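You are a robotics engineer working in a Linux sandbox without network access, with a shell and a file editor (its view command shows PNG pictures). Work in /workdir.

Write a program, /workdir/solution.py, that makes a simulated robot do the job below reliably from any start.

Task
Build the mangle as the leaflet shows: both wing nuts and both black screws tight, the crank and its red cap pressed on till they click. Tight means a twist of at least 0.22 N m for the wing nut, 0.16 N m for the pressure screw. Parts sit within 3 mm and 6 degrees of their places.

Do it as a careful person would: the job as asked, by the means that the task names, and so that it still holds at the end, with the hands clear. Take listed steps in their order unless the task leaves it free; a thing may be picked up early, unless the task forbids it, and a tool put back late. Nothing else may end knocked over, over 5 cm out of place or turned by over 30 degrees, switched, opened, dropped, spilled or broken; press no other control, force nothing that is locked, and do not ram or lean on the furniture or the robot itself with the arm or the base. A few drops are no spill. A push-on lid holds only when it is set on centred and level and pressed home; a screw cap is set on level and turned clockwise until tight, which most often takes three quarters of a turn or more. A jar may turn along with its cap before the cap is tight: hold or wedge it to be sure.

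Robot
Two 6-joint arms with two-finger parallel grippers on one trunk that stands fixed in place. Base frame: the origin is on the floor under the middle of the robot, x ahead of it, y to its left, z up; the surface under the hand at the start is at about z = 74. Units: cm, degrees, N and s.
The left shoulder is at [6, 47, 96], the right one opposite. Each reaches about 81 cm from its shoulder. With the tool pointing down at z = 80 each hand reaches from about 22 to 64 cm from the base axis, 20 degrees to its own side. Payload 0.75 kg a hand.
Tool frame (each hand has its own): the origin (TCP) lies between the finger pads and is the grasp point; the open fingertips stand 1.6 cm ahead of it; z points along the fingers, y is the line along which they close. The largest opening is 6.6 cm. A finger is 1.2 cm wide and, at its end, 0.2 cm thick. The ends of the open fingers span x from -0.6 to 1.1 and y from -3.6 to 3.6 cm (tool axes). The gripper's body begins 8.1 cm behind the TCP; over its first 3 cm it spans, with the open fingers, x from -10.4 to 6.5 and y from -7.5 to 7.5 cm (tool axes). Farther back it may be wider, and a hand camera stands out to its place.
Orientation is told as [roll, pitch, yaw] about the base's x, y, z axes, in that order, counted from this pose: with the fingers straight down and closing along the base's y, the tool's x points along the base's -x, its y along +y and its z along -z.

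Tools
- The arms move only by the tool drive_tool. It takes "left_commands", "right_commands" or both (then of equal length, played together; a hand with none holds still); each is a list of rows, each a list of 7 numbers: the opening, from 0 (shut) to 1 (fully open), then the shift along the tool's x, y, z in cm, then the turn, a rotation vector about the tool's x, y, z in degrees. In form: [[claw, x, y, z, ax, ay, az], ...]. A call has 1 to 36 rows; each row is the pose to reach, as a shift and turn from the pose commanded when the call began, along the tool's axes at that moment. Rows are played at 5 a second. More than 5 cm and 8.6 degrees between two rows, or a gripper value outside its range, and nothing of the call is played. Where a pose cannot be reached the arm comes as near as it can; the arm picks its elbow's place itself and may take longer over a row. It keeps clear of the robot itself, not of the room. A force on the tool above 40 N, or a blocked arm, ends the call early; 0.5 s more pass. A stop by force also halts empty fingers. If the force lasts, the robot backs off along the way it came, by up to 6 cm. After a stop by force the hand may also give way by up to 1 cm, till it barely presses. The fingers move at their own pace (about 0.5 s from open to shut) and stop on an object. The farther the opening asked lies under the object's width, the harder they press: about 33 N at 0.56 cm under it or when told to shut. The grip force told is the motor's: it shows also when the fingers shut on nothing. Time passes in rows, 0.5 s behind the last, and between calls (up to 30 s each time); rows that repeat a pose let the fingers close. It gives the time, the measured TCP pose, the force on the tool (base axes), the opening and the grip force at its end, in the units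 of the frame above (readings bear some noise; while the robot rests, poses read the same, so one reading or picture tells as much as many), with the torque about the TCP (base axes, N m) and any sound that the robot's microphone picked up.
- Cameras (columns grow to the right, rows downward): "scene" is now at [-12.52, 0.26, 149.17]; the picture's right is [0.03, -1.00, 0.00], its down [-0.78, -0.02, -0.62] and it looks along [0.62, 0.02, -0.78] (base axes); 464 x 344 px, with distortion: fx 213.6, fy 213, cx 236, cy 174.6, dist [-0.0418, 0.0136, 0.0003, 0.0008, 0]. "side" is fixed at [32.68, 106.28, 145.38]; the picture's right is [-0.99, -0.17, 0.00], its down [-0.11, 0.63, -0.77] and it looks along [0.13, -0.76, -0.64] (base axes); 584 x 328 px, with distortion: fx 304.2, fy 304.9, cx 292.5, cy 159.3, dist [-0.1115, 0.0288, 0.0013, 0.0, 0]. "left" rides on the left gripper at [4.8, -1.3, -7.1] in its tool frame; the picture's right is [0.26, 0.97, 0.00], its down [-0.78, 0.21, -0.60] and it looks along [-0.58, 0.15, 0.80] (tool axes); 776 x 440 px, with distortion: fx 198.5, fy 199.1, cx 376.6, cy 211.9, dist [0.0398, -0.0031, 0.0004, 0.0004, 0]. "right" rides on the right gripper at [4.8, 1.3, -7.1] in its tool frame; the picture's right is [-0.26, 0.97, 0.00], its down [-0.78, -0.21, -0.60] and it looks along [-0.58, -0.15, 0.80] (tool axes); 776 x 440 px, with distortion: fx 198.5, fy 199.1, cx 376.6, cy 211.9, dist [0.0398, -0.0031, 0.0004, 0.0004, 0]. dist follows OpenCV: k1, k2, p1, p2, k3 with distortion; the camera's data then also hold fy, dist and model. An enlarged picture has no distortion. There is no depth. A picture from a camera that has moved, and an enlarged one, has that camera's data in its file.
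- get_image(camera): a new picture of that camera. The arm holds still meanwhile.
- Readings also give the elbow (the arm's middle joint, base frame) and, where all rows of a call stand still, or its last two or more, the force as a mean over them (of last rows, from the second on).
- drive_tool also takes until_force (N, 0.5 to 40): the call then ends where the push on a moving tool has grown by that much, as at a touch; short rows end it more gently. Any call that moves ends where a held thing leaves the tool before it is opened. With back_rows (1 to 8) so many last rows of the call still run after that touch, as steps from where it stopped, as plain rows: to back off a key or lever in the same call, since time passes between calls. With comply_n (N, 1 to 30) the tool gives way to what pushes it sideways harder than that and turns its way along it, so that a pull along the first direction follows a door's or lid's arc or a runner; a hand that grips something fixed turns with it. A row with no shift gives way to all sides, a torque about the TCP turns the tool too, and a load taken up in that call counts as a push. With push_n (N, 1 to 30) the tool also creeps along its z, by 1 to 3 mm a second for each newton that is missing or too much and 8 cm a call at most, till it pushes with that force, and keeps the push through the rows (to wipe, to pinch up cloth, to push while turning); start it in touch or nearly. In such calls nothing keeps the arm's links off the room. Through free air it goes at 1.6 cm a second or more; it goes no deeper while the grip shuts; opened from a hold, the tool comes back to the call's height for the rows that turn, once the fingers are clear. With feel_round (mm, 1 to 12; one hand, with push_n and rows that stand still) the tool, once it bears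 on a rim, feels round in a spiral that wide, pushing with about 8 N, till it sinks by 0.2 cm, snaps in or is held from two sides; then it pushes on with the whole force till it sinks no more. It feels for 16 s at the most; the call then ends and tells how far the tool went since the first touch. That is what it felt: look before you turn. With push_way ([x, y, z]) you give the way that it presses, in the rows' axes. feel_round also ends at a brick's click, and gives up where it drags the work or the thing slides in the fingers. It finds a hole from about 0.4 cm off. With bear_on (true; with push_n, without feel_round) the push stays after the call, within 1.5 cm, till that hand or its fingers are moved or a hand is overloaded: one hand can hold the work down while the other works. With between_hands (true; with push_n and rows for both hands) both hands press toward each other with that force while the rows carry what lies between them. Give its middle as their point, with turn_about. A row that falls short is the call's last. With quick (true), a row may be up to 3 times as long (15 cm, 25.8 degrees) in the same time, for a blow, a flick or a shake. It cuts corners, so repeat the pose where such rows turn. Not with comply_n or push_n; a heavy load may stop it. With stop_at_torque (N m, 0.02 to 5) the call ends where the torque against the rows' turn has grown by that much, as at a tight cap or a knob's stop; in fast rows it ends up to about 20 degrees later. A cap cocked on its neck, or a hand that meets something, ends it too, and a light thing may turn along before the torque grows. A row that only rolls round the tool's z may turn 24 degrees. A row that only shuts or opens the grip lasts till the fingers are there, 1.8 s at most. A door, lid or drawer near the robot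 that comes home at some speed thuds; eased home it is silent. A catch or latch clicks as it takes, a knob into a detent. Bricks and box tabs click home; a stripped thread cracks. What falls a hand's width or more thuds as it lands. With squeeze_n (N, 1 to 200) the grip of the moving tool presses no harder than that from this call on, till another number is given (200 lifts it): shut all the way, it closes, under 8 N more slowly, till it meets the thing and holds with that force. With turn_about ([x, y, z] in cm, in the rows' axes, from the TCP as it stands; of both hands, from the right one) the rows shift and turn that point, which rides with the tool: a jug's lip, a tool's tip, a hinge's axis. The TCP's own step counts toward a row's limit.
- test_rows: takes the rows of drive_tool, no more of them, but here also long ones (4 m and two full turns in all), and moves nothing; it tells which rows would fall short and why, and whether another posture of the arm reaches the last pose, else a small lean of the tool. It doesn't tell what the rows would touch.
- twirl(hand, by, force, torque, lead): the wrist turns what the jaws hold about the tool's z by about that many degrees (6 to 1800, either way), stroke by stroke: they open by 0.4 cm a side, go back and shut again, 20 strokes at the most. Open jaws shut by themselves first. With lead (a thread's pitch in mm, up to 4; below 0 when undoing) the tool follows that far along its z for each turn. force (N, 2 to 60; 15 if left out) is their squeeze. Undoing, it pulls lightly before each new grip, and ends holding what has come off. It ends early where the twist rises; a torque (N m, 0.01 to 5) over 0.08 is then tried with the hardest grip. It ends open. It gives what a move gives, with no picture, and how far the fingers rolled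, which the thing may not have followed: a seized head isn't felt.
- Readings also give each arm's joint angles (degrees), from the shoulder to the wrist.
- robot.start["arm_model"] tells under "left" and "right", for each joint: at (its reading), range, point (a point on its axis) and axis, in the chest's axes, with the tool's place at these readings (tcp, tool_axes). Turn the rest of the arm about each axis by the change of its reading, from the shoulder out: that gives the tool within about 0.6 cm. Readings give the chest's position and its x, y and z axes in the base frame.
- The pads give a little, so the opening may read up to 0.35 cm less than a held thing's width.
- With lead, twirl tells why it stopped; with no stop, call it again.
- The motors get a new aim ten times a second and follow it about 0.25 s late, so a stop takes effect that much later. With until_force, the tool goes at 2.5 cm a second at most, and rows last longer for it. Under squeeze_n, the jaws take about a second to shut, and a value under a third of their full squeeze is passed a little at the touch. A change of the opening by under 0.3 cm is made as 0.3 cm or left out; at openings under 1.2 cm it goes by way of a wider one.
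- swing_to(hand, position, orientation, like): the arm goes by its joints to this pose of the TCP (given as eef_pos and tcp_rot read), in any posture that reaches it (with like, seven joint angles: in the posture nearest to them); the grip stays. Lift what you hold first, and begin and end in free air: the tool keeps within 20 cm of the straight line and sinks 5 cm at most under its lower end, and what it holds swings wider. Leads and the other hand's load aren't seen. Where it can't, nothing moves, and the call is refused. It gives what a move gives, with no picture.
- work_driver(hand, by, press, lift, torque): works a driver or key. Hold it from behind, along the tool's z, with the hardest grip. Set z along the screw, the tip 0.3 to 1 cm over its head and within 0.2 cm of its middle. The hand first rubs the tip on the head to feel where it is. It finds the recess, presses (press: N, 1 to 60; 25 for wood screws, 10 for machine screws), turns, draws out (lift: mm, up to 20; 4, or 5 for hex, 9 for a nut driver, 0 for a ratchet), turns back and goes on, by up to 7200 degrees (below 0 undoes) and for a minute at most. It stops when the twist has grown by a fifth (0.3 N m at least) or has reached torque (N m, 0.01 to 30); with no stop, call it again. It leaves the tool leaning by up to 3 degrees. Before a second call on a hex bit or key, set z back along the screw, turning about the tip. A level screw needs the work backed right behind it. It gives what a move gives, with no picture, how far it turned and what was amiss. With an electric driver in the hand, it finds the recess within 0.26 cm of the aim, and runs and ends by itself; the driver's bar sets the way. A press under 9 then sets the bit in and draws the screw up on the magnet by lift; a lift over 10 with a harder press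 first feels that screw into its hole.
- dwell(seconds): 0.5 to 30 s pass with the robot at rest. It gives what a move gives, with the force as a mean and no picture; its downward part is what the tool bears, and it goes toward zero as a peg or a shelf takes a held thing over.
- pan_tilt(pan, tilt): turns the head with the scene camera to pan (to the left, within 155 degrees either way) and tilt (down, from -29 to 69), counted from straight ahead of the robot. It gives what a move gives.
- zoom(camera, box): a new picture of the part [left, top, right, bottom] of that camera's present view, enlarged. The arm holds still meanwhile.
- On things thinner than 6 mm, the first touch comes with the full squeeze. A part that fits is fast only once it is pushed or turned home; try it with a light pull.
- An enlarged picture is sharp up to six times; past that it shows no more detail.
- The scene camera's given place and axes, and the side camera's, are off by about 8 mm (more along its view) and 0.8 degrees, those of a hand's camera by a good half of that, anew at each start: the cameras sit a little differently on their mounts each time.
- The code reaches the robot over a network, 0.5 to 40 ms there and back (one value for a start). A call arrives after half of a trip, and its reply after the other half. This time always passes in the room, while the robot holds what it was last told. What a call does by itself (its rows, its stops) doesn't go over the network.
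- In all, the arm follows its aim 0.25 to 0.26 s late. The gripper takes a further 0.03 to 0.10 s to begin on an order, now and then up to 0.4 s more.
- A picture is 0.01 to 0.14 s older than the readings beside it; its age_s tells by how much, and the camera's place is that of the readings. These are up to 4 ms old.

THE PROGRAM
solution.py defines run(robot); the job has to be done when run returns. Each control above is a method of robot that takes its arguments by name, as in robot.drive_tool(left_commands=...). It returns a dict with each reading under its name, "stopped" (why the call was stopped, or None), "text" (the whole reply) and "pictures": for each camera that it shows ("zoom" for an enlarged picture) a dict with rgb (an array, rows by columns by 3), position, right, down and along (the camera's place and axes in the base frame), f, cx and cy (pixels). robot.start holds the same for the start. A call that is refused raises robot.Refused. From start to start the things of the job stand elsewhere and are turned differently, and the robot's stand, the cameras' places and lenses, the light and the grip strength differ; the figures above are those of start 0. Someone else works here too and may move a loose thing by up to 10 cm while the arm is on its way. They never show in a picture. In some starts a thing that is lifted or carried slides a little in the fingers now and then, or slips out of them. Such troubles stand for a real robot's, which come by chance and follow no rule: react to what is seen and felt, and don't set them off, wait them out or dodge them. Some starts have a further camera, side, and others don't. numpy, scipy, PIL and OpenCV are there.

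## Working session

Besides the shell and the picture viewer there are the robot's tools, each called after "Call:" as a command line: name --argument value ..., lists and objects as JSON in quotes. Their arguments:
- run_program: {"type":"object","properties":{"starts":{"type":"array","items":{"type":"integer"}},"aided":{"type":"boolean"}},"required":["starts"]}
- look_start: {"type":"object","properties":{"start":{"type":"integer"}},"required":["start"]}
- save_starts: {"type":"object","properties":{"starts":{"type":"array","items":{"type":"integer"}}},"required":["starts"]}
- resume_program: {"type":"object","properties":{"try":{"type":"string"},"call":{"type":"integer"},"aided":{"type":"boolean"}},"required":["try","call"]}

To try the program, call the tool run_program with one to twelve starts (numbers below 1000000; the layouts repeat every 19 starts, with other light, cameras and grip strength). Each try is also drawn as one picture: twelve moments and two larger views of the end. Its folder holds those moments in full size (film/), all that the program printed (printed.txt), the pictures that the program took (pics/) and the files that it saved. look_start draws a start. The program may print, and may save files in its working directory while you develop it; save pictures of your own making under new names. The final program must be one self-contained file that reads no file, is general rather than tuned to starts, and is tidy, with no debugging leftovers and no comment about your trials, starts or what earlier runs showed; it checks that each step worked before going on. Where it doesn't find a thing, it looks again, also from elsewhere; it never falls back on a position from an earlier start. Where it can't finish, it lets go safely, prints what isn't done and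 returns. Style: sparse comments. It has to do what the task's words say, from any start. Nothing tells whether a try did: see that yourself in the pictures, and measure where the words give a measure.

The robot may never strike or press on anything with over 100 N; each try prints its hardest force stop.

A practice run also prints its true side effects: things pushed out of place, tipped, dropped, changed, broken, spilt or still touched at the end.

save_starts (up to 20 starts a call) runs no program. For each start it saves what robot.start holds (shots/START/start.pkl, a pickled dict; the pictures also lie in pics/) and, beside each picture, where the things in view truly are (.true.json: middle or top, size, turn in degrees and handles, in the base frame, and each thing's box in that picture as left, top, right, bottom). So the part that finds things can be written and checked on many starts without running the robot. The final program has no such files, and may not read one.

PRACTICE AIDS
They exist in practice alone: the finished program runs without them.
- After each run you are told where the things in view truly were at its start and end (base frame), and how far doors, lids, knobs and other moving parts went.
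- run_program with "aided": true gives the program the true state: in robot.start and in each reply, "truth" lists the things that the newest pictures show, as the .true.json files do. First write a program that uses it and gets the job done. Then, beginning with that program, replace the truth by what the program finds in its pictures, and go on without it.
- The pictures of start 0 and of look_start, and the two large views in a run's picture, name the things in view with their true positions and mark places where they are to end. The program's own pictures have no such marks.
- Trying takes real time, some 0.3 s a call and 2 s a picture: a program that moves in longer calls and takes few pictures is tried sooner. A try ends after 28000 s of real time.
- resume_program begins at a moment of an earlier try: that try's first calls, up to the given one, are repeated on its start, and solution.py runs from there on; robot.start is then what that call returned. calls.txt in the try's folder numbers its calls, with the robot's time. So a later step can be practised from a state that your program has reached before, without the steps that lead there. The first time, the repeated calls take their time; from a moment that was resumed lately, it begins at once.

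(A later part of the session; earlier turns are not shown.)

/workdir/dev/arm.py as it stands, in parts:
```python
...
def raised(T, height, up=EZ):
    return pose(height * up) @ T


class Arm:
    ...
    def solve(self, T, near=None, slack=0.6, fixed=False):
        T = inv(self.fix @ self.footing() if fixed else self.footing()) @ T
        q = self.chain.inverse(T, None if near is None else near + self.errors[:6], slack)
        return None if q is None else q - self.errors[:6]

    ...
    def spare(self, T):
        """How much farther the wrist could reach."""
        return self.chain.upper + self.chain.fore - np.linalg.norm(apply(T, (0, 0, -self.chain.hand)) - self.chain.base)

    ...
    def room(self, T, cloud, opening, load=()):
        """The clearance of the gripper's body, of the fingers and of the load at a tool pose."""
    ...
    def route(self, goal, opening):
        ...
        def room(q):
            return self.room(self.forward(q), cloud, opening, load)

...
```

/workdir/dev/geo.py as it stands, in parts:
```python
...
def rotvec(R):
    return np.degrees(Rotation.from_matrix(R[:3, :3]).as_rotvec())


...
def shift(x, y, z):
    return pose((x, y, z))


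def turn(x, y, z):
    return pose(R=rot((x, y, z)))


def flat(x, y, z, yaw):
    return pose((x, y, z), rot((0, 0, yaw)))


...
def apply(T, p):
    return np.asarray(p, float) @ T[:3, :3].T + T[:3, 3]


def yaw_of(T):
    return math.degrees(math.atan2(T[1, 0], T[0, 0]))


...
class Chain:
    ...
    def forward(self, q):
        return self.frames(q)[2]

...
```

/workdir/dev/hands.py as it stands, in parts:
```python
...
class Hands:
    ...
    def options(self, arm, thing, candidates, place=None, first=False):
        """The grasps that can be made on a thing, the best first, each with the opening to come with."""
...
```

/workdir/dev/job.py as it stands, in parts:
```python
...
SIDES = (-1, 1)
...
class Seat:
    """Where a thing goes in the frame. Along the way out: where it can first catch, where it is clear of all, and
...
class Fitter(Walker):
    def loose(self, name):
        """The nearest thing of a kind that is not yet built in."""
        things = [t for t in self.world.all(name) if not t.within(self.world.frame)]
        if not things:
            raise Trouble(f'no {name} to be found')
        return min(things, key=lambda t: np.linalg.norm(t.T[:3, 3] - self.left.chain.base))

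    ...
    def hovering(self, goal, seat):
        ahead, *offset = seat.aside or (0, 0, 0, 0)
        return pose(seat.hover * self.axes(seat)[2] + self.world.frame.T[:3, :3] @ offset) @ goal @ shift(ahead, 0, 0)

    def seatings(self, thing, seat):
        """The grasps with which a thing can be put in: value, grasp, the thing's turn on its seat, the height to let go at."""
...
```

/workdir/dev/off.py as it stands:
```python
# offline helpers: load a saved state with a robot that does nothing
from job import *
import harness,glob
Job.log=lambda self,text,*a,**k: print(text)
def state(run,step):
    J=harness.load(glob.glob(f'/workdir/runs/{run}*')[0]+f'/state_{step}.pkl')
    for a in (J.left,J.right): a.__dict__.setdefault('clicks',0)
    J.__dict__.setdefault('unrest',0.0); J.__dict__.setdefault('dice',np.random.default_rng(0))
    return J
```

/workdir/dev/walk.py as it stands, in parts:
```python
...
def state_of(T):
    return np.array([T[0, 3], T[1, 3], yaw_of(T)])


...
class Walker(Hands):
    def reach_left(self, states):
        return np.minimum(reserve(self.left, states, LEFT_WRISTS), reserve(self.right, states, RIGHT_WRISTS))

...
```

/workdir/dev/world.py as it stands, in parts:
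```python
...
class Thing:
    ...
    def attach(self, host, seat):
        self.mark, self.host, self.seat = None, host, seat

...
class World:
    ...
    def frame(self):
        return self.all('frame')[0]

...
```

```bash
cd /workdir/dev; cat world.py
```

```text
from shapes import *

# ---------------------------------------------------------------- what is where

DECK = np.array([(17.6, y, z) for y in range(-68, 69) for z in (78, 81, 83.8)]
                + [(6 + r * math.cos(a), k * 47 + r * math.sin(a), z) for k in (1, -1) for a in np.arange(-1.6, 1.7, 0.1)
                   for r, z in ((14.5, 78), (13, 83.8), (11, 87), (8, 91), (7, 95))])
SLOP = np.diag([0.05, 0.05, 0.05, 0.1, 0.1, 0.1]) ** 2
LARGE = [['frame'], ['top bar'], ['blue roller'], ['pan'], ['drive roller']]
SMALL = [['board'], ['block'], ['crank'], ['red bearing'], ['cap'], ['brass bearing'], ['button'], ['spring', 'wing nut']]


class Trouble(Exception):
    pass


class Lost(Exception):
    """A thing has left the hand, or is not where it was."""


class Bump(Exception):
    """An arm has been stopped on its way."""


class Barred(Trouble):
    """An arm cannot get where it is to go."""


class Mark:
    """A place on the table where a thing has lain still."""

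    def __init__(self, T):
        self.T = T


class Thing:
    """A thing lies at a mark, sits at a place in another thing, or is in a hand."""

    def __init__(self, name, T):
        self.name, self.kind = name, KINDS[name]
        self.shape, self.merged = self.kind.shape, []
        self.lay(T)

    def lay(self, T):
        self.mark, self.host, self.seat = Mark(T), None, None

    def attach(self, host, seat):
        self.mark, self.host, self.seat = None, host, seat

    @property
    def T(self):
        return self.mark.T if self.host is None else self.host.T @ self.seat

    def within(self, other):
        return self is other or isinstance(self.host, Thing) and self.host.within(other)

    def carried_by(self, arm):
        return self.host is arm is not None or isinstance(self.host, Thing) and self.host.carried_by(arm)


class Head:
    """The scene camera, with the error of its mount."""
    sigmas, fix = np.array([0.8, 0.8, 1.2, 0.8, 0.8, 0.8]), np.eye(4)

    def __init__(self):
        self.errors, self.doubt = np.zeros(6), np.diag(self.sigmas ** 2)

    def forward(self, told):
        return told @ twist(self.errors)

    def rates(self, told):
        return np.eye(6)


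class Sight:
    """A picture, the rig that bore the camera, and the camera's pose on that rig."""

    def __init__(self, view, rig, q, lens, screens=()):
        self.view, self.rig, self.q, self.lens, self.screens = view, rig, q, lens, list(screens)

    @property
    def camera(self):
        return self.rig.fix @ self.rig.forward(self.q) @ self.lens


def levelled(T, like):
    """A pose put at the height and the tilt of another."""
    return pose((*T[:2, 3], like[2, 3]), swivel(T[:3, :3] @ like[2, :3], EZ) @ T[:3, :3])


def grounded(T, eye, like):
    """A pose moved along the line of sight to the height of another, and levelled."""
    return levelled(pose(eye + (T[:3, 3] - eye) * (like[2, 3] - eye[2]) / (T[2, 3] - eye[2]), T[:3, :3]), like)


def stitch(whole, tiles, scale=8.0, low=(16, -58), high=(94, 104)):
    """Joins pictures taken from one point into one that looks straight down."""
    eye = whole.told[:3, 3]
    w, h = round((high[1] - low[1]) * scale), round((high[0] - low[0]) * scale)
    v, u = np.mgrid[:h, :w].reshape(2, -1)
    points = np.c_[high[0] - v / scale, high[1] - u / scale, np.full(w * h, TABLE)]
    total, weights, base = np.zeros((h, w, 3), np.float32), np.full((h, w, 1), 1e-9, np.float32), None
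    for view in [whole] + tiles:
        uv = view.project(apply(inv(view.told), points)).reshape(h, w, 2).astype(np.float32)
        image = cv2.remap(view.rgb, uv, None, cv2.INTER_CUBIC).astype(np.float32)
        edge = np.minimum(uv, np.float32((view.w - 1, view.h - 1)) - uv).min(2)
        weight = ramp(edge, 2, 30)[..., None] ** 2
        if base is None:
            base, weight = image, weight * 1e-3
        else:
            fair = (edge > 8) & (base.min(2) > 70) & (np.maximum(base, image).max(2) < 240)
            if fair.sum() > 500:
                image *= np.median(base[fair] / (image[fair] + 0.5), axis=0)
        total += weight * image
        weights += weight
    return dict(rgb=np.clip(total / weights, 0, 255).astype(np.uint8), f=scale * (eye[2] - TABLE), position=eye,
                cx=(high[1] - eye[1]) * scale + 0.5, cy=(high[0] - eye[0]) * scale + 0.5, right=-EY, down=-EX, along=-EZ)


def table_tint(view, camera):
    """The table's colour in a picture, or None if little of the table is in it."""
    uv = np.mgrid[0:view.w:4, 0:view.h:4].reshape(2, -1).T
    d = view.rays(uv) @ camera[:3, :3].T
    p = camera[:3, 3] + d * ((TABLE - camera[2, 3]) / d[:, 2:])
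    uv = uv[(d[:, 2] < 0) & (p[:, 0] > 27) & (p[:, 0] < 62) & (p[:, 1] > -30) & (p[:, 1] < 70)]
    chroma, light = view.chroma[uv[:, 1], uv[:, 0]], view.light[uv[:, 1], uv[:, 0]]
    return np.median(chroma[light > np.median(light)], axis=0) if len(uv) > 300 else None


class World:
    def __init__(self):
        self.things, self.sightings = [], []
        self.head = Head()
        self.top, self.hidden, self.backdrop = None, np.array([[0, 0, 99.0]]), np.zeros((0, 3))

    def all(self, name):
        return [t for t in self.things if t.name == name]

    @property
    def frame(self):
        return self.all('frame')[0]

    def parts_of(self, thing):
        return [t for t in self.things if t.within(thing)]

    def screens(self, sight, skip=()):
        """All that may stand between a camera and a thing, in the camera's frame."""
        back = inv(sight.camera)
        return sight.screens + [(t.shape, back @ t.T) for t in self.things if t not in skip]

    def outline_table(self, sight):
        """The table's edges are the first long straight lines outward from its middle."""
        view = sight.view
        edges = np.minimum(tinted_norm(cv2.morphologyEx(view.smooth, cv2.MORPH_GRADIENT, np.ones((5, 5)))), 30)

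        def lines(out, distances, along, slope):
            out, side = rot((0, 0, slope)) @ out, rot((0, 0, slope + 90)) @ out
            p = distances[:, None, None] * out + along[:, None] * side + TABLE * EZ
            uv = view.project(apply(inv(sight.camera), p.reshape(-1, 3))).reshape(len(distances), -1, 2)
            return np.percentile(cv2.remap(edges, uv.astype(np.float32), None, cv2.INTER_LINEAR, borderValue=30), 15, axis=1)

        sides = ((-EX, np.arange(-33, -17, 0.2), np.arange(-65, 30.0)), (EY, np.arange(62, 106, 0.2), np.arange(-68, -30.0)),
                 (-EY, np.arange(25, 60, 0.2), np.arange(30, 68.0)))
        slope = max(np.arange(-4, 4.1, 0.25), key=lambda slope: lines(*sides[0], slope).sum())
        self.top = np.array([(1, 0, -84)] + [(*(rot((0, 0, slope)) @ out)[:2], -distances[found.argmax() if found.any() else -1] - 0.2)
                                            for out, distances, along in sides
                                            for found in [lines(out, distances, along, slope) > 9]])

    def cloud(self, skip=(), arm=None):
        """Points on all things, but for some and for what an arm carries."""
        return np.vstack([apply(t.T, t.kind.cloud) for t in self.things if t not in skip and not t.carried_by(arm)]
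                         + [self.backdrop, DECK])

    def inland(self, points):
        """How far points lie inside the table's edge, and outside the stretch that the leaflet hides."""
        points = np.atleast_2d(points)[:, :2]
        inside, outside = ((points @ planes[:, :2].T + planes[:, 2]).max(1) for planes in (self.top, self.hidden))
        return np.minimum(-inside, outside)

    def outline_leaflet(self, sight):
        """What stands pale and unknown behind the frame is the leaflet."""
        plan = Plan(sight.view, sight.camera, (52, 22), np.array([40, 82]), TABLE, 2, self.screens(sight))
        pale = (plan.like('table') < 0.5) & (plan.like('cream') + plan.like('white') > 0.7)
        points = np.argwhere(cv2.morphologyEx(pale.astype(np.uint8), cv2.MORPH_OPEN, np.ones((3, 3))))[:, ::-1]
        points = points / plan.scale + plan.corner
        local = apply(inv(self.frame.T), np.c_[points, np.zeros(len(points))])
        points = points[(local[:, 1] > 9) & (np.abs(points[:, 1] - self.frame.T[1, 3] * points[:, 0] / self.frame.T[0, 3]) < 32)]
        if len(points) > 100:
            hull = ConvexHull(points)
            self.hidden = hull.equations - (0, 0, 1.0)
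            columns = np.round(points[:, 1] / 1.5)
            self.backdrop = np.array([(points[columns == c, 0].min() + 0.5, 1.5 * c, TABLE + z)
                                      for c in np.unique(columns) for z in np.arange(0, 32, 1.5)])

    def leeway(self, sight, X, shift_sigma, yaw_sigma):
        """What is known beforehand of a thing that lies on the table at X in the camera's frame."""
        A = carry(inv(sight.lens @ X))
        J = sight.rig.rates(sight.q)
        up = carry(pose(R=(sight.camera @ X)[:3, :3].T))
        loose = up @ np.diag([shift_sigma, shift_sigma, 0.06, 0.2, 0.2, yaw_sigma]) ** 2 @ up.T
        return np.linalg.inv(A @ (J @ sight.rig.doubt @ J.T + SLOP) @ A.T + loose)

    def polish(self, sight, kind, T, others, spread_cm=0.6):
        """Fits the edges of a thing that lies near T."""
        X = inv(sight.camera) @ T
        prior = self.leeway(sight, X, spread_cm, 6 if kind.period else 0.5)
        reach = int(np.clip(spread_cm * sight.view.f[0] / apply(X, kind.shape.middle)[2], 4, 24))
        return refine(sight.view, kind.shape, X, prior, others, (reach, max(3, reach // 2), 3))

    def track(self, sight, thing, prior, radius):
        """Fits a thing that is thought to be within radius (cm) of where it is believed to be."""
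        X, view, others = inv(sight.camera) @ thing.T, sight.view, self.screens(sight, [thing, *thing.merged])
        pixels = radius * view.f[0] / max(np.linalg.norm(apply(X, thing.shape.middle)), 5)
        starts = [X] + ([T for _, T in slide(view, thing.shape, X, pixels, others, 3)] if pixels > 7 else [])
        reach = int(np.clip(pixels / 2, 6, 20))
        fits = [refine(view, thing.shape, T, prior, others, (reach, reach // 2 + 1, 3), X) for T in starts]
        return max(fits, key=lambda f: f.score * min(f.count, 0.7 * fits[0].count + 1))

    def find(self, sight, kind, middle, half, skip=(), yaws=None, rest=None):
        """The likeliest thing of a kind in a stretch of table: its score and its fit."""
        others, rest = self.screens(sight, skip), kind.rests[0] if rest is None else rest
        shape, half = kind.shape, np.broadcast_to(half, 2).astype(float)
        period = kind.period if abs(rest[2, 2]) > 0.99 else 360
        step = 0 if not period else 30 if kind.size < 2.5 else 15 if kind.size < 6 else 8
        angles = [0] if not period else np.arange(0, period, step) if yaws is None else yaws
        centre = apply(rest, shape.middle)
        plan = Plan(sight.view, sight.camera, middle, half + 1.5 * kind.size + 3, centre[2], 8 if kind.size < 6 else 3, others)
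        mass = cv2.GaussianBlur(plan.like(kind.colour) * plan.known, (0, 0), min(0.4 * kind.size, 2) * plan.scale)
        cells, found = np.ceil(half / 7).astype(int), []
        for cell in np.ndindex(*cells):
            at, reach = middle[:2] + half * ((2 * np.array(cell) + 1) / cells - 1), (half / cells).max()
            a, b = (np.maximum((at + k * reach - plan.corner) * plan.scale, 0).astype(int) for k in (-1, 1))
            if mass[a[1]:b[1] + 1, a[0]:b[0] + 1].max() > 0.1:
                poses = [flat(*at, 0, yaw) @ shift(-centre[0], -centre[1], 0) @ rest for yaw in angles]
                tries = sorted((plan.match(shape, T, reach) for T in poses), key=lambda m: -m[0])
                found += [m for m in tries[:3] if self.inland(m[1][:3, 3])[0] > 0]
        best = (0.0, None)
        for _, T in sorted(found, key=lambda m: -m[0])[:5]:
            poses = [pose(T[:3, 3], rot((0, 0, a * step)) @ T[:3, :3]) for a in ((-0.33, 0, 0.33) if step else (0,))]
            fill, T = max((plan.match(shape, P, 0.3 * kind.size + 0.5) for P in poses), key=lambda m: m[0])
            fit = self.polish(sight, kind, T, others, 0.3 + 0.03 * kind.size)
            fit.fill, fit.rest = fill, rest
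            score = math.sqrt(max(fill, 0) * fit.score)
            if score > best[0]:
                best = (score, fit)
        return best

    def search(self, sight, thing, middle, half):
        """Looks for a thing however it lies, and takes the best match as its place; gives the score."""
        own = self.parts_of(thing) if thing.name != 'frame' else [thing]
        tries = [self.find(sight, thing.kind, middle, half, own, rest=rest) for rest in thing.kind.rests]
        score, fit = max(tries, key=lambda t: t[0] * (1.08 if t is tries[0] else 1))
        if score > 0.3:
            T = grounded(sight.camera @ fit.T, sight.camera[:3, 3], fit.rest)
            thing.lay(T @ turn(0, 0, 180) if thing.name == 'frame' and T[0, 1] < 0 else T)
        return score

    def note(self, sight, thing, fit):
        """Records a sighting of a thing on the table, and betters the calibration with all sightings."""
        X = sight.lens @ fit.T
        A = carry(inv(X))
        ray = np.r_[inv(fit.T)[:3, 3], 0, 0, 0] * (0.002 + 0.015 / thing.kind.size)
        cover = np.linalg.inv(fit.info / 6 + np.eye(6) * 1e-3) + A @ SLOP @ A.T + np.outer(ray, ray)
        self.sightings.append((sight.rig, sight.q, X, A, np.linalg.inv(cover), thing.mark))

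    def sighted(self, mark):
        return any(s[5] is mark for s in self.sightings)

    def calibrate(self, rounds=2):
        rigs, marks = ({id(s[k]): s[k] for s in self.sightings} for k in (0, 5))
        sizes = [len(r.sigmas) for r in rigs.values()] + [3] * len(marks)
        where = {key: np.arange(a, a + n) for key, a, n in zip([*rigs, *marks], np.cumsum([0] + sizes), sizes)}
        for _ in range(rounds):
            H, g = np.eye(sum(sizes)) * 1e-3, np.zeros(sum(sizes))
            for key, rig in rigs.items():
                H[where[key], where[key]] += 1 / rig.sigmas ** 2
                g[where[key]] -= rig.errors / rig.sigmas ** 2
            for rig, q, X, A, W, mark in self.sightings:
                r = untwist(inv(mark.T) @ rig.forward(q) @ X)
                across = carry(pose(R=mark.T[:3, :3].T))[:, [0, 1, 5]]
                J, i = np.c_[A @ rig.rates(q), -across], np.r_[where[id(rig)], where[id(mark)]]
                JW = J.T @ W / math.sqrt(1 + r @ W @ r / 16)
                H[np.ix_(i, i)] += JW @ J
                g[i] -= JW @ r
            doubt = np.linalg.inv(H)
            x = doubt @ g
            for key, rig in rigs.items():
                rig.errors, rig.doubt = rig.errors + x[where[key]], doubt[np.ix_(where[key], where[key])]
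            for key, mark in marks.items():
                dx, dy, yaw = x[where[key]]
                mark.T = pose(mark.T[:3, 3] + (dx, dy, 0), rot((0, 0, yaw)) @ mark.T[:3, :3])

    def take_stock(self, sight, groups=LARGE + SMALL, middle=np.array([48.0, 22.0]), half=(26, 72)):
        """Finds the things that are not yet known."""
        for group in groups:
            while True:
                names = [n for n in group if len(self.all(n)) < KINDS[n].count]
                tries = [(*self.find(sight, KINDS[n], middle, half), n) for n in names if n != 'drive roller']
                for blue in self.all('blue roller') if names == ['drive roller'] else []:
                    yaws = yaw_of(blue.T) + np.array([0, 180])
                    tries = [(*self.find(sight, KINDS[names[0]], apply(blue.T, (0, k * 7.5, 0)), 2, yaws=yaws), names[0])
                             for k in (1, -1)]
                score, fit, name = max(tries, key=lambda t: t[0], default=(0, None, None))
                if score < 0.3:
                    break
                self.add(sight, name, fit)

    def add(self, sight, name, fit):
        T = grounded(sight.camera @ fit.T, sight.camera[:3, 3], fit.rest)
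        if name == 'frame' and T[0, 1] < 0:
            T, fit.T, fit.info = T @ turn(0, 0, 180), fit.T @ turn(0, 0, 180), carry(turn(0, 0, 180)) @ fit.info @ carry(turn(0, 0, 180))
        thing = Thing(name, T)
        self.things.append(thing)
        self.note(sight, thing, fit)
        if name == 'block':
            for k in (1, -1):
                self.things.append(Thing('screw', T))
                self.things[-1].attach(thing, shift(k * SCREW_X, 0, SCREW_REST))
        if name == 'drive roller' and self.all('blue roller'):
            self.things.append(Thing('rack', levelled(pose((T + self.all('blue roller')[0].T)[:3, 3] / 2, T[:3, :3]), shift(0, 0, TABLE))))
        return thing
```

```bash
cd /workdir/dev; cat walk.py; cat shapes.py
```

```text
from hands import *

# ---------------------------------------------------------------- bringing the frame within reach

FRICTION_RADIUS = 14.3
FOOT = np.array([(x, k * 7.7) for x in np.linspace(-12.2, 12.2, 15) for k in (1, -1)]
                + [(k * 12.2, y) for y in np.linspace(-6, 6, 8) for k in (1, -1)])
HORNS = np.array([(-WALL_X, -7.0), (WALL_X, -7.0)])
LEFT_WRISTS = np.array([(k * WALL_X, 0, 45.9) for k in (1, -1)] + [(k * WALL_X, k * STUD_Y, 43.6) for k in (1, -1)]
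                       + [(0, 12.0, 30.4)])
RIGHT_WRISTS = np.array([(33.0, 0, 13.4), (39.0, 0, 13.4)])
DRIVE_Z = 6.4


def state_of(T):
    return np.array([T[0, 3], T[1, 3], yaw_of(T)])


def stand(state):
    return flat(state[0], state[1], TABLE, state[2])


def placed(states, points):
    """Points of the frame in the base frame, for many states (x, y, yaw) of it."""
    a = np.radians(states[..., 2:])
    x, y = points[..., 0], points[..., 1]
    return np.stack([states[..., :1] + np.cos(a) * x - np.sin(a) * y, states[..., 1:2] + np.sin(a) * x + np.cos(a) * y], -1)


def towed(states, horns, pulls, steps=6):
    """The states that the frame passes while one of its points is drawn along a line."""
    path, d = [states], pulls / steps
    for _ in range(steps):
        r = placed(path[-1], horns[:, None])[:, 0] - path[-1][:, :2]
        t = np.c_[-r[:, 1], r[:, 0]]
        spin = (t * d).sum(1, keepdims=True) / (FRICTION_RADIUS ** 2 + (r * r).sum(1, keepdims=True))
        path.append(path[-1] + np.c_[d - spin * t, np.degrees(spin)])
    return np.stack(path[1:], 1)


def reserve(arm, states, wrists):
    """How much reach an arm has left at the worst of some places for its wrist."""
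    across = np.linalg.norm(placed(states, wrists) - arm.chain.base[:2], axis=-1)
    return arm.chain.upper + arm.chain.fore - np.hypot(across, TABLE + wrists[:, 2] - arm.chain.base[2]).max(-1)


def shaft_grasp(x, lean=20):
    """The tool's pose, in the frame's axes, with its pads round the drive shaft."""
    return upright(x, 0, DRIVE_Z, 180, 90 - lean) @ shift(-PAD_X, 0, -1.0)


class Walker(Hands):
    def reach_left(self, states):
        return np.minimum(reserve(self.left, states, LEFT_WRISTS), reserve(self.right, states, RIGHT_WRISTS))

    def elbow_room(self, skip=()):
        """A function that gives the frame's clearance in each of its states."""
        cloud = self.world.cloud(self.world.parts_of(self.world.frame) + list(skip))
        low, high = self.free_map(cloud[cloud[:, 2] < TABLE + 1.7]), self.free_map(cloud)
        return lambda states: np.minimum(low(placed(states, FOOT)).min(-1), high(placed(states, FOOT * (0.92, 0.83))).min(-1))

    def small_things(self):
        return [t for t in self.world.things if t.mark and t.name in HOLDS and t.kind.size < 6]

    def corridor(self, goal):
        """Points on the stretch of table that the frame sweeps on its way."""
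        here = state_of(self.world.frame.T)
        inner = np.mgrid[-12.2:12.3:1.22, -7.7:7.8:1.1].reshape(2, -1).T
        points = placed(here + np.linspace(0, 1, 8)[:, None] * (goal - here), inner).reshape(-1, 2)
        return np.c_[points, np.full(len(points), TABLE)]

    def hindrances(self, state, margin=0.0):
        """The small things to be moved before the frame goes here; None if the job could not be done here."""
        frame, F = self.world.frame, stand(state)
        qs = [self.right.solve(F @ shaft_grasp(x)) for x in (13, 19)]
        if any(q is None or abs(q[4]) < 15 for q in qs):
            return None
        kept, swept = frame.mark, cKDTree(self.corridor(state)[:, :2])
        frame.lay(shift(0, margin, 0) @ F)
        rollers = all(self.options(self.left, t, grasps(t.name), first=True)
                      for t in self.world.things if t.mark and 'roller' in t.name)
        frame.lay(F)
        near = [(swept.query(apply(t.T, t.kind.cloud)[:, :2])[0].min(), t) for t in self.small_things() if rollers]
        found = [t for d, t in near if d < 1.0 or d < 9 and not self.can_shift(t)]
        frame.mark = kept
        return found if rollers and all(self.can_shift(t) for t in found) else None

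    def choose_stand(self):
        here, small = state_of(self.world.frame.T), self.small_things()
        states = np.mgrid[28:60:1.0, here[1] - 16:here[1] + 17:1.0, -135:-64:5].reshape(3, -1).T
        states = np.vstack([here, states[self.reach_left(states) > 0.8]])
        reach, room = self.reach_left(states), self.elbow_room(small)(states)
        walls = placed(states, np.array([(WALL_X, y) for y in (-4, 0, 4)]))
        crowd = sum(np.linalg.norm(walls - t.T[:2, 3], axis=2).min(1) < 8.5 for t in small)
        effort = np.linalg.norm((states - here) * (0.6, 1, 0.2), axis=1)
        lever = np.abs(((placed(states, EY[None])[:, 0] - states[:, :2]) * (states[:, :2] - self.right.chain.base[:2])).sum(1))
        value = (1.2 * np.minimum(reach, 3) + 0.8 * np.minimum(room, 2.5) - 0.1 * effort - 0.25 * crowd - (effort > 0)
                 - 0.3 * np.maximum(lever - 32, 0))
        value[(room < 1.0) | (reach < 0.8)] = -np.inf
        for _ in range(80):
            state = states[value.argmax()]
            if np.isinf(value.max()):
                break
            found = self.hindrances(state, 0.0 if (state == here).all() else 1.0)
            if found is not None:
                return state, found
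            value[np.abs((states - state) * (1, 1, 0.2)).sum(1) < 1.5] = -np.inf
        raise Trouble('no place for the frame within reach')

    def plan_tows(self, goal):
        """First pulls of the best ways to a goal: the bracket to take and the frame's poses on the way."""
        here = state_of(self.world.frame.T)
        clearance = self.elbow_room()
        need = min(clearance(here), clearance(goal), 1.3) - 0.1
        moves = np.array([(k, length * math.cos(a), length * math.sin(a)) for k in (0, 1)
                          for length in (1.5, 3, 5, 7.5, 10, 13) for a in np.arange(24) * np.pi / 12])
        states, firsts, spent, ends = here[None], np.array([-1]), np.zeros(1), {}
        for depth in range(6):
            i, j = (a.ravel() for a in np.mgrid[:len(states), :len(moves)])
            horns = HORNS[moves[j, 0].astype(int)]
            paths = towed(states[i], horns, moves[j, 1:])
            off = np.linalg.norm((paths[:, -1] - goal) * (1, 1, 0.25), axis=1)
            cost = spent[i] + 0.9 + 0.03 * np.linalg.norm(moves[j, 1:], axis=1)
            k = np.argsort(off + cost)[:6000]
            wrists = placed(paths[k], (horns[k] - (0, 17))[:, None, None])[:, :, 0] - self.left.chain.base[:2]
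            room = clearance(paths[k]).min(1)
            keep = (room >= need) & (np.linalg.norm(wrists, axis=2).max(1) < 59)
            k, room = k[keep], room[keep]
            if not len(k):
                break
            cost[k] += 0.5 * np.maximum(2.5 - room, 0)
            first = np.where(firsts[i] < 0, j, firsts[i])
            for n in k[:600]:
                ends[first[n]] = min(ends.get(first[n], 1e9), 2 * off[n] + cost[n])
            k = k[np.sort(np.unique(np.round(paths[k, -1] * (0.8, 0.8, 0.3)), axis=0, return_index=True)[1])][:120]
            states, firsts, spent = paths[k, -1], first[k], cost[k]
        for j in sorted(ends, key=ends.get):
            horn = HORNS[int(moves[j, 0])]
            yield horn, [stand(s) for s in towed(here[None], horn[None], moves[j, None, 1:])[0]]

    def horn_grasp(self, horn, path):
        frame, arm = self.world.frame, self.left
        cloud = self.world.cloud(self.world.parts_of(frame))
        own = apply(frame.T, frame.kind.cloud)
        best = (-1e9, None)
        for yaw, lean in [(90, lean) for lean in (45, 55, 65)] + [(-90, -lean) for lean in (35, 45, 55, 65)]:
            G = upright(*horn, 6.4, yaw, lean) @ shift(-PAD_X, 0, -0.4)
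            values = [self.rate(arm, frame.T @ G, np.vstack([cloud, own]), 3.6)]
            values += [self.rate(arm, F @ G, cloud, 3.6) for F in (path[len(path) // 2], path[-1])]
            lead = pose(3 * unit(((path[-1] - frame.T) @ G)[:3, 3])) @ path[-1] @ G
            values.append(None if arm.room(lead, DECK, 0)[0] < 0 or arm.spare(lead) < 0.3 else 99)
            if None not in values and min(values) + abs(lean) / 20 > best[0]:
                best = (min(values) + abs(lean) / 20, G)
        return best[1]

    def tow(self, G, path):
        """Draws the frame over the table by one of its brackets, taking some of its weight."""
        frame, arm = self.world.frame, self.left
        self.use(arm)
        planned = frame.T
        arm.travel(backed(frame.T @ G, 6), 3.6)
        self.locate(arm)
        if gap(planned, frame.T)[0] > 1.5:
            return
        path = [frame.T @ inv(planned) @ F for F in path]
        arm.line(frame.T @ G)
        arm.settle(frame.T @ G, 0.15, tries=2)
        arm.grip(0, 60)
        self.log(f'tow grip {arm.opening} to {state_of(path[-1])} {[round(arm.spare(F @ G), 1) for F in path]} {[arm.reaches(raised(F @ G, 0.9)) for F in path]}')  #DBG
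        path = list(takewhile(lambda F: arm.reaches(raised(F @ G, 0.9)), path))
        if 0.9 < arm.opening < 1.8 and path:
            end = raised(path[-1] @ G, 0.4)
            with suppress(Bump, Barred):
                arm.trace([raised(F @ G, 0.9) for F in [frame.T] + path], False)
                for _ in range(3):
                    short = (end - arm.T)[:3, 3]
                    self.log(f'towed {short} f {arm.force} {arm.opening}')  #DBG
                    if np.linalg.norm(short) < 0.6 or np.linalg.norm(arm.force) > 28:
                        break
                    arm.send([pose(short * s * min(1.1, 2.0 / np.linalg.norm(short))) @ arm.command for s in (0.5, 1)])
            arm.relax()
            arm.line(raised(arm.T, (frame.T @ G - arm.T)[2, 3]), learn=False)
            self.log(f'relaxed {(end - arm.T)[:3, 3]} f {arm.force} {arm.opening}')  #DBG
            reached = min([frame.T] + path, key=lambda F: gap(F @ G, arm.T)[0])
            frame.lay(pose((arm.T - reached @ G)[:3, 3] * (1, 1, 0)) @ reached)
        arm.grip(3.6)
        arm.line(backed(arm.T, 6))
        guess = frame.T  #DBG
        horn = shift(*G[:3, 3])
        self.locate(arm, [frame.T @ horn @ turn(0, 0, a) @ inv(horn) for a in (-12, -8, -4, 4, 8, 12)])
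        self.log(f'frame {state_of(frame.T)} off the guess {untwist(inv(guess) @ frame.T)[[0, 1, 5]]}')  #DBG

    def park(self, thing, goal):
        """Moves a thing to the left, out of the way of the frame and of the hands that will work on it."""
        around = apply(stand(goal), np.mgrid[-19:26:1.0, -17:14:1.0, :1].reshape(3, -1).T)
        avoid = np.vstack([self.corridor(goal), around])
        self.shift_thing(thing, lambda: self.free_places(thing, avoid, 0.06),
                         lambda place: self.options(self.left, thing, grasps(thing.name), place, True))

    def walk_frame(self):
        """Walks the frame, bracket by bracket, to where the hands can work on all of it."""
        frame, goal = self.world.frame, None
        for count in range(16):
            here = state_of(frame.T)
            if count % 4 == 0:
                goal, hindrances = self.choose_stand()
                for thing in hindrances:
                    self.park(thing, goal)
            enough = min(2.0, self.reach_left(goal) - 0.6) if count < 8 else 0.6
            self.log(f'walk {here} reach {self.reach_left(here):.1f} goal {goal} {self.reach_left(goal):.1f}')  #DBG
            if self.reach_left(here) > max(enough, 0.6) and self.hindrances(here) == []:
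                return
            tows = ((self.horn_grasp(horn, path), path) for horn, path in self.plan_tows(goal))
            G, path = next((tow for tow in tows if tow[0] is not None), (None, None))
            if G is None:
                break
            try:
                self.tow(G, path)
            except (Bump, Barred):
                self.back_off()
            except Lost:
                self.regain(frame)
        raise Trouble('the frame could not be brought within reach')
from vis import *

# ---------------------------------------------------------------- the hand and the parts (cm)

TABLE = 74.0
TIP = 1.6
PAD_X = 0.3


def finger_shapes():
    wedge = np.array([(0.874, 0, TIP), (-0.146, 0, TIP), (1.746, 0.427, -3), (-1.744, 0.427, -3),
                      (0.874, 0.065, TIP), (-0.146, 0.065, TIP), (1.773, 2.129, -3), (-1.744, 2.129, -3)])
    root = np.array([(x, y, z) for x, z in ((1.75, -3), (-1.75, -3), (1.9, -4), (1.9, -9), (-1.9, -9), (-2.3, -5.3))
                     for y in (0.5, 2.13 if z == -3 else 2.6)])
    hump = np.array([(1.92 + 0.9 * math.cos(a), y, -5.15 + 0.9 * math.sin(a)) for a in np.arange(10) * np.pi / 5
                     for y in (0.6, 2.6)])
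    return [[s * (1, k, 1) for s in (wedge, root, hump)] for k in (1, -1)]


FINGERS = [Shape([], plain=s) for s in finger_shapes()]


BODY = Shape([], plain=[
    np.vstack([box(-1.9, 1.9, -7.7, 7.7, -10.1, -7.7), box(-2.5, 2.2, -7.7, 7.7, -10.1, -9.5), box(-3.4, 3, -2, 2, -10.1, -9.5)]),
    box(-3.5, 2.6, -2.6, 2.6, -14, -9.5), box(-3.5, 3.5, -3.5, 3.5, -23, -14),
    slab(-2.2, 2.2, [(-10.4, -9.6), (-11.45, -12.1), (-8.1, -13.8), (-3.3, -13.8), (-3.3, -10.2)])[:, [1, 0, 2]],
    slab(-2.1, 2.1, [(1.9, -8.4), (5.7, -7.3), (6.65, -8.5), (5.15, -9.7), (1.9, -9.4)])[:, [1, 0, 2]]])


def fingers(T, opening):
    return [(f, T @ shift(0, k * opening / 2, 0)) for f, k in zip(FINGERS, (1, -1))]


def find_mount(view, told, opening):
    """The tool's true pose in the hand camera's frame, from the outline of the fingertips."""
    solids = [s[0] + (0, k * opening / 2, 0) for s, k in zip(finger_shapes(), (1, -1))]
    tips = Shape(solids, step=0.12, only=lambda p: p[:, 2] > -2.6)
    prior = spread(0.4, 0.4, 0.5, 0.3, 0.3, 0.3)
    fits = [refine(view, tips, T, prior, reaches=(20, 10, 5, 3), anchor=told)
            for _, T in slide(view, tips, told, 0.11 * view.f[0], keep=3)]
    return max(fits, key=lambda f: f.score)


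WALL_X, STUD_Y, POST_TOP, STUD_TOP = 10.5, 3.1, 16.6, 19.6
FLOOR, SLOT_FOOT, BRACKET_TOP, BRACKET_PIN_Y, BAR = 1.6, 4.6, 7.2, 6.8, 1.15


def frame_shape(topped=False):
    half = [slab(9.8, 11.2, [(0.82, SLOT_FOOT), (4.6, SLOT_FOOT), (4.6, 12.6), (1.5, 12.6), (0.82, 11.83)]),
            box(9.8, 11.2, 1.5, 4.6, 12.6, POST_TOP - 0.1),
            slab(9.8, 11.2, [(4.6, SLOT_FOOT), (8.6, 6.63), (8.6, BRACKET_TOP), (4.6, BRACKET_TOP)]),
            lathe([(BRACKET_TOP, 0.3), (8.6, 0.3), (8.75, 0.16)], WALL_X, BRACKET_PIN_Y, 12)]
    wall = mirrored(half, 1) + [slab(9.8, 11.2, [(-6.35, FLOOR), (6.35, FLOOR), (4.6, SLOT_FOOT), (-4.6, SLOT_FOOT)]),
                                box(8.62, 8.92, -5.16, 5.16, FLOOR, 2.15)]
    solids = mirrored(wall, 0) + mirrored([box(-8.92, 8.92, 5.16, 5.46, FLOOR, 2.15)], 1)
    solids.append(np.vstack([box(-12.17, 12.17, -7.41, 7.41, 0.48, 1.48), box(-12.05, 12.05, -7.3, 7.3, 0.36, FLOOR)]))
    for k in (1, -1):
        solids.append(lathe([(POST_TOP - 0.1, 0.38), (19.48, 0.38), (19.63, 0.24)], k * WALL_X, k * STUD_Y, 12))
        solids.append(lathe([(POST_TOP - 0.1, 0.37), (17.5, 0.37), (17.65, 0.23)], k * WALL_X, -k * STUD_Y, 12))
    more, holes = ([s + (0, 0, POST_TOP) for s in part] if topped else [] for part in bar_parts())
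    return Shape(solids + more, holes, step=0.25, only=lambda p: p[:, 2] > 0.9,
                 colours=['green'] * (len(solids) - 4) + ['steel'] * 4 + ['green'] * len(more))


def cheeks():
    """A bearing: two notched flanges and the web between them."""
    r, zc = 0.66, 1.82
    arc = [(r * math.cos(a), zc - r * math.sin(a)) for a in np.radians([0, 30, 60, 90])]
    half = [slab(0.79, 1.18, [(0.98, 2.2), (1.9, 2.2), (1.9, 0), (r, 0), (r, 1.86)])]
    half += [slab(0.79, 1.18, [a, b, (b[0], 0), (a[0], 0)]) for a, b in zip(arc, arc[1:])]
    return mirrored(mirrored(half, 1), 0) + [box(-0.79, 0.79, -0.745, 0.745, 0.01, 1.08)]


def lying(profile, n=24):
    return lathe(profile, n=n)[:, [2, 0, 1]]


def roller_shape(colour, end):
    body = lying([(-8.5, 1.9), (-8.4, 2.0), (8.4, 2.0), (8.5, 1.9)])
    steel = [lying([(-12.4, 0.48), (-12.28, 0.6), (end - 0.12, 0.6), (end, 0.48)], 16)]
    if end > 13:
        steel += [lying([(a, r), (b, r)], 16) for a, b, r in ((-9.0, -8.5, 1.0), (8.5, 9.0, 1.0), (11.85, 12.45, 0.9))]
    return Shape([body] + steel, step=0.15, colours=[colour] + ['steel'] * len(steel))


def pan_shape():
    def rim(x, y, r, z):
        return np.array([(sx * (x - r) + r * math.cos(a), sy * (y - r) + r * math.sin(a), z)
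                         for k, (sx, sy) in enumerate(((1, 1), (-1, 1), (-1, -1), (1, -1)))
                         for a in (k + np.arange(4) / 3) * np.pi / 2])
    return Shape([np.vstack([rim(8.45, 4.95, 0.45, 0), rim(8.48, 4.98, 0.45, 1.98)])], [rim(8.23, 4.73, 0.25, 1.981)],
                 step=0.2, colours='white')


def bar_parts():
    rib = np.array([(k * x, y, z) for k in (1, -1) for y in (0.5, -0.5)
                    for x, z in ((7.8, BAR), (7.8, 1.6), (5.5, 2.22), (2.5, 2.5), (0.1, 2.58))])
    holes = [ring(k * WALL_X, j * STUD_Y, BAR + 0.001, 0.44, 12) for k in (1, -1) for j in (-1, 0, 1)]
    return mirrored([box(9.2, 11.8, -4.6, 4.6, 0, BAR)], 0) + [box(-9.2, 9.2, -1.3, 1.3, 0, BAR), rib], holes


def board_shape():
    tongue = slab(-8.52, 8.52, [(1.97, 0), (3.98, 0), (3.98, 0.58), (2.9, 0.97), (1.97, 0.97)])
    return Shape([box(-11.8, 11.8, -1.79, 1.98, 0, 0.97), tongue],
                 [ring(k * WALL_X, 0, 0.971, 0.37, 12) for k in (1, -1)], step=0.15, colours='wood')


def nut_shape():
    wing = np.array([(x, y, z) for y in (-0.17, 0.17)
                     for x, z in ((0.7, 0.23), (1.61, 0.79), (1.7, 1.95), (1.22, 1.95), (0.61, 1.17))])
    return Shape([lathe([(0, 0.81), (1.17, 0.81)])] + mirrored([wing], 0), [ring(0, 0, 1.171, 0.44)],
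                 step=0.08, colours='steel')


KNOB_Z, KNOB_TOP = 4.9, 6.02


def screw_shape():
    lobe = np.array([(k * (x - d), j * y, z) for z, d in ((KNOB_Z, 0), (KNOB_TOP - 0.12, 0), (KNOB_TOP, 0.12))
                     for x, y in ((1.58, 0.12), (1.45, 0.36), (1.12, 0.65)) for k in (1, -1) for j in (1, -1)])
    return Shape([apply(turn(0, 0, 60 * k), lobe) for k in range(3)] + [lathe([(0, 0.38), (KNOB_Z, 0.38)], n=12)],
                 step=0.1, colours=['black'] * 3 + ['steel'])


HUB = 1.6


def crank_shape():
    grip = lathe([(0.95, 0.68), (3.0, 1.03), (6.25, 1.03), (6.8, 0.6)], 4.76, 0, 24)
    return Shape([lathe([(0, 1.2), (HUB, 1.2)], n=24), box(0, 5.3, -0.78, 0.78, 0, 0.95), grip],
                 [ring(0, 0, HUB + 0.001, 0.64)], step=0.1, colours=['green', 'green', 'wood'])


def resting_poses(shape, centre, period):
    """The ways in which a thing comes to rest on the table, other than upright."""
    planes, found = ConvexHull(shape.vertices).equations, []
    heights = -planes @ np.r_[centre, 1]
    for plane, height in sorted(zip(planes, heights), key=lambda p: p[1]):
        n = plane[:3]
        azimuth = wrap(math.degrees(math.atan2(n[1], n[0])) - 10, period) + 10 if period and abs(n[2]) < 0.999 else 0
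        R = rot((0, angle(n, -EZ), 0)) @ rot((0, 0, -azimuth))
        stable = (planes @ np.r_[centre + height * n, 1]).max() < 1e-6 and height < heights.min() + 1.2
        alike = np.ptp(np.sort(shape.vertices @ R[2]) - np.sort(shape.vertices[:, 2])) < 0.03
        if stable and not alike and all(angle(R[2], T[2, :3]) > 17 for T in [np.eye(4)] + found):
            found.append(pose((0, 0, TABLE - plane[3]), R))
    return found


class Kind:
    """A sort of thing: its shape, the colour to look for, the turn after which it repeats, its heights at rest."""

    def __init__(self, shape, colour, period, count=1, heights=(0.0,), tumbles=True):
        self.shape, self.colour, self.period, self.count = shape, colour, period, count
        self.low, self.high = shape.vertices.min(0), shape.vertices.max(0)
        self.size = np.linalg.norm((self.high - self.low)[:2]) / 2
        grid = np.stack(np.meshgrid(*[np.linspace(a + 0.05, b - 0.05, math.ceil((b - a) / 1.1) + 1)
                                      for a, b in zip(self.low, self.high)]), -1).reshape(-1, 3)
        points = np.vstack([shape.vertices, shape.points, grid[shape.contains(grid)]])
        self.cloud = points[np.unique(np.round(points / 0.6), axis=0, return_index=True)[1]]
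        self.rests = [shift(0, 0, TABLE + height) for height in heights]
        if tumbles:
            hulls = [ConvexHull(solid) for solid in shape.solids]
            centre = np.average([h.points[h.vertices].mean(0) for h in hulls], 0, [h.volume for h in hulls])
            self.rests += resting_poses(shape, centre, period)


SCREW_X, SCREW_REST = 3.05, 0.6
KINDS = {
    'frame': Kind(frame_shape(), 'green', 180, tumbles=False),
    'top bar': Kind(Shape(*bar_parts(), step=0.15, colours='green'), 'green', 180),
    'blue roller': Kind(roller_shape('blue', 12.4), 'blue', 180, 1, (2.8, 2.0), False),
    'drive roller': Kind(roller_shape('cream', 15.3), 'cream', 360, 1, (2.8, 2.0), False),
    'rack': Kind(Shape(mirrored([box(4.6, 6.4, -6.3, 6.3, 0, 1.8)], 0) + [box(-4.6, 4.6, -0.6, 0.6, 0, 0.7)],
                       colours='wood'), 'wood', 180, tumbles=False),
    'board': Kind(board_shape(), 'wood', 360, 2),
    'pan': Kind(pan_shape(), 'white', 180),
    'block': Kind(Shape([box(-5, 5, -2, 2, 0, 3)], step=0.15, colours='wood'), 'wood', 180, tumbles=False),
    'screw': Kind(screw_shape(), 'black', 60, 2, (SCREW_REST,)),
    'crank': Kind(crank_shape(), 'green', 360),
    'red bearing': Kind(Shape([s * (1, 1, -1) + (0, 0, 2.2) for s in cheeks()]
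                              + [lathe([(2.19, 0.6), (3.2, 0.6), (3.4, 0.4)])], step=0.1, colours='red'), 'red', 180, 2),
    'cap': Kind(Shape([lathe([(0, 1.07), (1.25, 1.07), (1.36, 0.9), (1.45, 0.5)], n=24)], step=0.08, colours='red',
                      creases=False), 'red', 0),
    'brass bearing': Kind(Shape(cheeks(), step=0.1, colours='brass'), 'brass', 180, 2),
    'button': Kind(Shape([lathe([(0.72, 1.1), (1.4, 1.1), (1.5, 1.0)], n=24), lathe([(0, 0.42), (0.2, 0.62), (0.72, 0.62)])],
                         [ring(0, 0, 1.501, 1.03)], step=0.08, colours='brass', creases=False), 'brass', 0, 2),
    'spring': Kind(Shape([lathe([(0, 0.85), (0.12, 0.97), (2.7, 0.97), (2.82, 0.85)], n=24)], step=0.08, colours='steel',
                         creases=False), 'steel', 0, 2),
    'wing nut': Kind(nut_shape(), 'steel', 180, 2),
}
TOPPED_FRAME = frame_shape(True)
```

```bash
cd /workdir/dev; cat > t40.py <<'E'
from off import *
J=state('049_start3','put_screws'); w=J.world; arm=J.left
print('frame',state_of(w.frame.T),J.reach_left(state_of(w.frame.T)))
b=J.loose('board'); print('board',state_of(b.T),[state_of(x.T) for x in w.all('board')])
k=1
T, holes = flat(0, k * BRACKET_PIN_Y, BRACKET_TOP, 90 + 90 * k), [(j * WALL_X, 0, 0) for j in SIDES]
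seat=Seat(T @ shift(0, 0, 0.7) @ turn(16, 0, 0), 0.85, 4.0, 0.4, (0.9, 0.45), holes, aside=(6, 0, 1.5 * k, 0), bite=0.55)
S=J.seatings(b,seat); print([(s[0],s[2],s[3],yaw_of(s[1])) for s in S])
takes=J.options(arm,b,[s[1] for s in S]); G=takes[0][1]; print(len(takes),yaw_of(G))
arm.fix=np.eye(4); arm.q=arm.solve(raised(b.T@G,4)); b.attach(arm,inv(G))
goal=J.hovering(w.frame.T@seat.T@G,seat)
print('goal in frame',(inv(w.frame.T)@goal)[:3].round(2),arm.spare(goal))
path=arm.route(arm.solve(goal),5.7)
cloud,load=w.cloud(arm=arm),arm.load()
for q in path:
    T=arm.forward(q); B=inv(w.frame.T)@T@b.seat
    print(q.round(0),B[:3,3].round(1),rotvec(B@turn(0,0,180)).round(0),arm.room(T,cloud,5.7,load).round(1))
print(apply(inv(w.frame.T),w.backdrop[::22]).round(0).T)
E
python t40.py
```

```text
frame [  41.05   16.82 -105.19] 2.2636706690240516
board [47.42 50.53 -1.56] [array([47.42, 50.53, -1.56]), array([ 51.55,  63.88, -17.7 ])]
[(np.float64(-0.19947692384198623), np.int64(0), np.float64(0.2), -7.016709298534876e-15)]
2 -7.016709298534876e-15
goal in frame [[-1.    0.   -0.   -5.7 ]
 [-0.    0.96 -0.28  7.72]
 [-0.   -0.28 -0.96 13.89]] 2.748964208739679
[ -6.  24. 102.   1.  53. 173.] [-34.5  -2.1   7.5] [ -0.   0. -76.] [13.6  4.   5.7]
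[ -6.  21.  99.   1.  59. 173.] [-34.6  -1.7  11. ] [ -0.   0. -76.] [14.9  4.   9. ]
[ -6.  18.  96.   1.  65. 173.] [-34.6  -1.7  14.7] [ -0.   0. -76.] [15.3  4.   9. ]
[ -6.  15.  93.   1.  71. 173.] [-34.5  -2.   18.4] [ -0.   0. -76.] [20.  4.  9.]
[ -6.  12.  90.   1.  77. 174.] [-34.3  -2.7  22.2] [ -0.   0. -76.] [23.8  4.   9. ]
[ -5.  13.  88.   1.  78. 168.] [-33.7  -2.3  22.3] [ -0.  -0. -83.] [23.9  4.   9. ]
[ -5.  14.  87.   1.  79. 161.] [-33.2  -1.8  22.4] [ -0.  -1. -90.] [14.6  4.   9. ]
[ -4.  15.  86.   1.  80. 155.] [-32.6  -1.5  22.5] [ -0.  -1. -97.] [14.  4.  9.]
[ -3.  15.  84.   1.  81. 149.] [-32.   -1.1  22.6] [  -0.   -2. -103.] [12.9  4.   9. ]
[ -2.  16.  83.   1.  81. 143.] [-31.4  -0.7  22.7] [  -0.   -2. -110.] [11.6  4.   9. ]
[ -1.  17.  81.   1.  82. 137.] [-30.8  -0.4  22.8] [  -0.   -3. -117.] [11.3  4.   9. ]
[ -0.  18.  80.   1.  83. 131.] [-30.3  -0.   22.9] [  -0.   -3. -124.] [12.6  4.   9. ]
[  1.  19.  79.   2.  84. 125.] [-29.7   0.3  23. ] [   0.   -4. -131.] [12.5  4.   8.6]
[  2.  20.  77.   2.  85. 119.] [-29.1   0.6  23. ] [   0.   -4. -138.] [12.   4.   6.6]
[  2.  20.  76.   2.  86. 113.] [-28.6   0.9  23.1] [   1.   -5. -145.] [12.6  4.   5.6]
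[  3.  21.  75.   2.  87. 107.] [-28.    1.3  23.2] [   1.   -6. -152.] [12.9  4.   5.7]
[  4.  22.  73.   2.  88. 101.] [-27.5   1.6  23.3] [   2.   -6. -158.] [13.   4.   4.5]
[ 5. 23. 72.  2. 89. 95.] [-26.9   1.9  23.3] [   2.   -7. -165.] [13.  4.  3.]
[ 6. 24. 70.  2. 90. 89.] [-26.3   2.2  23.4] [   3.   -8. -172.] [13.2  4.   2.6]
[ 7. 25. 69.  2. 91. 83.] [-25.8   2.5  23.4] [   4.   -8. -179.] [11.   4.   2.3]
[ 8. 25. 68.  2. 92. 77.] [-25.2   2.8  23.5] [ -4.   9. 174.] [11.4  4.   2.2]
[ 9. 26. 66.  3. 93. 71.] [-24.6   3.1  23.5] [ -5.   9. 167.] [12.   4.   2.2]
[ 9. 27. 65.  3. 93. 65.] [-24.    3.4  23.5] [ -5.   9. 160.] [12.   4.   2.3]
[10. 28. 63.  3. 94. 59.] [-23.4   3.6  23.6] [ -6.   8. 153.] [11.6  4.   2.3]
[11. 29. 62.  3. 95. 53.] [-22.8   3.9  23.6] [ -6.   8. 146.] [10.7  4.   2.4]
[12. 30. 61.  3. 96. 47.] [-22.2   4.2  23.6] [ -7.   8. 139.] [9.4 4.  2.4]
[13. 30. 59.  3. 97. 41.] [-21.5   4.5  23.6] [ -7.   8. 132.] [7.9 4.  2.5]
[14. 31. 58.  3. 98. 35.] [-20.9   4.8  23.6] [ -8.   8. 125.] [7.2 4.  2.5]
[15. 32. 57.  3. 99. 29.] [-20.2   5.1  23.6] [ -8.   8. 118.] [8.4 4.  2.6]
[ 16.  33.  55.   4. 100.  23.] [-19.5   5.3  23.6] [ -9.   7. 111.] [7.  6.6 2.6]
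[ 17.  34.  54.   4. 101.  17.] [-18.8   5.6  23.6] [ -9.   7. 104.] [4.6 5.7 2.6]
[ 17.  35.  52.   4. 102.  11.] [-18.1   5.8  23.5] [-10.   7.  97.] [3.7 5.  2.6]
[ 18.  35.  51.   4. 103.   5.] [-17.4   6.   23.5] [-10.   7.  90.] [4.  4.3 2.6]
[ 19.  36.  50.   4. 104.  -1.] [-16.6   6.3  23.5] [-11.   6.  84.] [4.  3.7 2.6]
[ 20.  37.  48.   4. 105.  -7.] [-15.8   6.4  23.4] [-11.   6.  77.] [3.6 3.4 2.6]
[ 21.  38.  47.   4. 105. -13.] [-15.    6.6  23.4] [-12.   6.  70.] [2.9 3.1 2.6]
[ 22.  39.  45.   4. 106. -19.] [-14.2   6.8  23.3] [-12.   5.  63.] [3.2 2.8 2.6]
[ 23.  40.  44.   4. 107. -25.] [-13.4   6.9  23.3] [-13.   5.  56.] [3.3 2.8 2.6]
[ 24.  40.  43.   5. 108. -31.] [-12.6   7.   23.2] [-13.   4.  49.] [4.3 2.8 2.6]
[ 24.  41.  41.   5. 109. -37.] [-11.7   7.1  23.2] [-13.   4.  42.] [5.1 2.7 2.6]
[ 25.  42.  40.   5. 110. -43.] [-10.8   7.1  23.1] [-14.   3.  35.] [5.  2.7 2.5]
[ 26.  43.  39.   5. 111. -49.] [-9.9  7.1 23. ] [-14.   3.  28.] [5.2 2.7 2.5]
[ 27.  44.  37.   5. 112. -55.] [-9.1  7.1 23. ] [-15.   2.  21.] [5.8 2.8 2.5]
[ 28.  45.  36.   5. 113. -61.] [-8.2  7.1 22.9] [-15.   1.  14.] [6.6 2.7 2.4]
[ 29.  45.  34.   5. 114. -67.] [-7.3  7.  22.8] [-16.   1.   7.] [6.9 2.8 2.4]
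[ 30.  46.  33.   5. 115. -73.] [-6.4  6.8 22.8] [-16.  -0.   0.] [6.2 2.8 2.3]
[ 30.  48.  37.   5. 109. -73.] [-6.1  7.6 19.2] [-16.  -0.   0.] [4.9 2.7 2.2]
[ 30.  49.  41.   5. 103. -74.] [-6.   8.1 15.5] [-16.  -0.   0.] [ 4.7  2.3 -0.1]
[ 30.  51.  46.   5.  98. -74.] [-6.   8.3 11.9] [-16.   0.   0.] [ 2.1  1.7 -0. ]
[[ 21.  19.  18.  16.  13.  13.  12.  10.   9.   7.   6.   4.   0.   1.  -0.  -2.  -3.  -5.  -6.  -8.  -9. -11. -12. -14. -15. -19. -24.]
 [ 28.  28.  28.  28.  34.  27.  27.  27.  27.  26.  26.  26.  35.  25.  25.  25.  24.  25.  24.  24.  23.  23.  23.  23.  23.  33.  42.]
 [ -0.  -0.  -0.  -0.  -0.  -0.  -0.  -0.  -0.  -0.   0.   0.   0.   0.   0.   0.   0.   0.   0.   0.   0.   0.   0.   0.   0.   0.   0.]]
```

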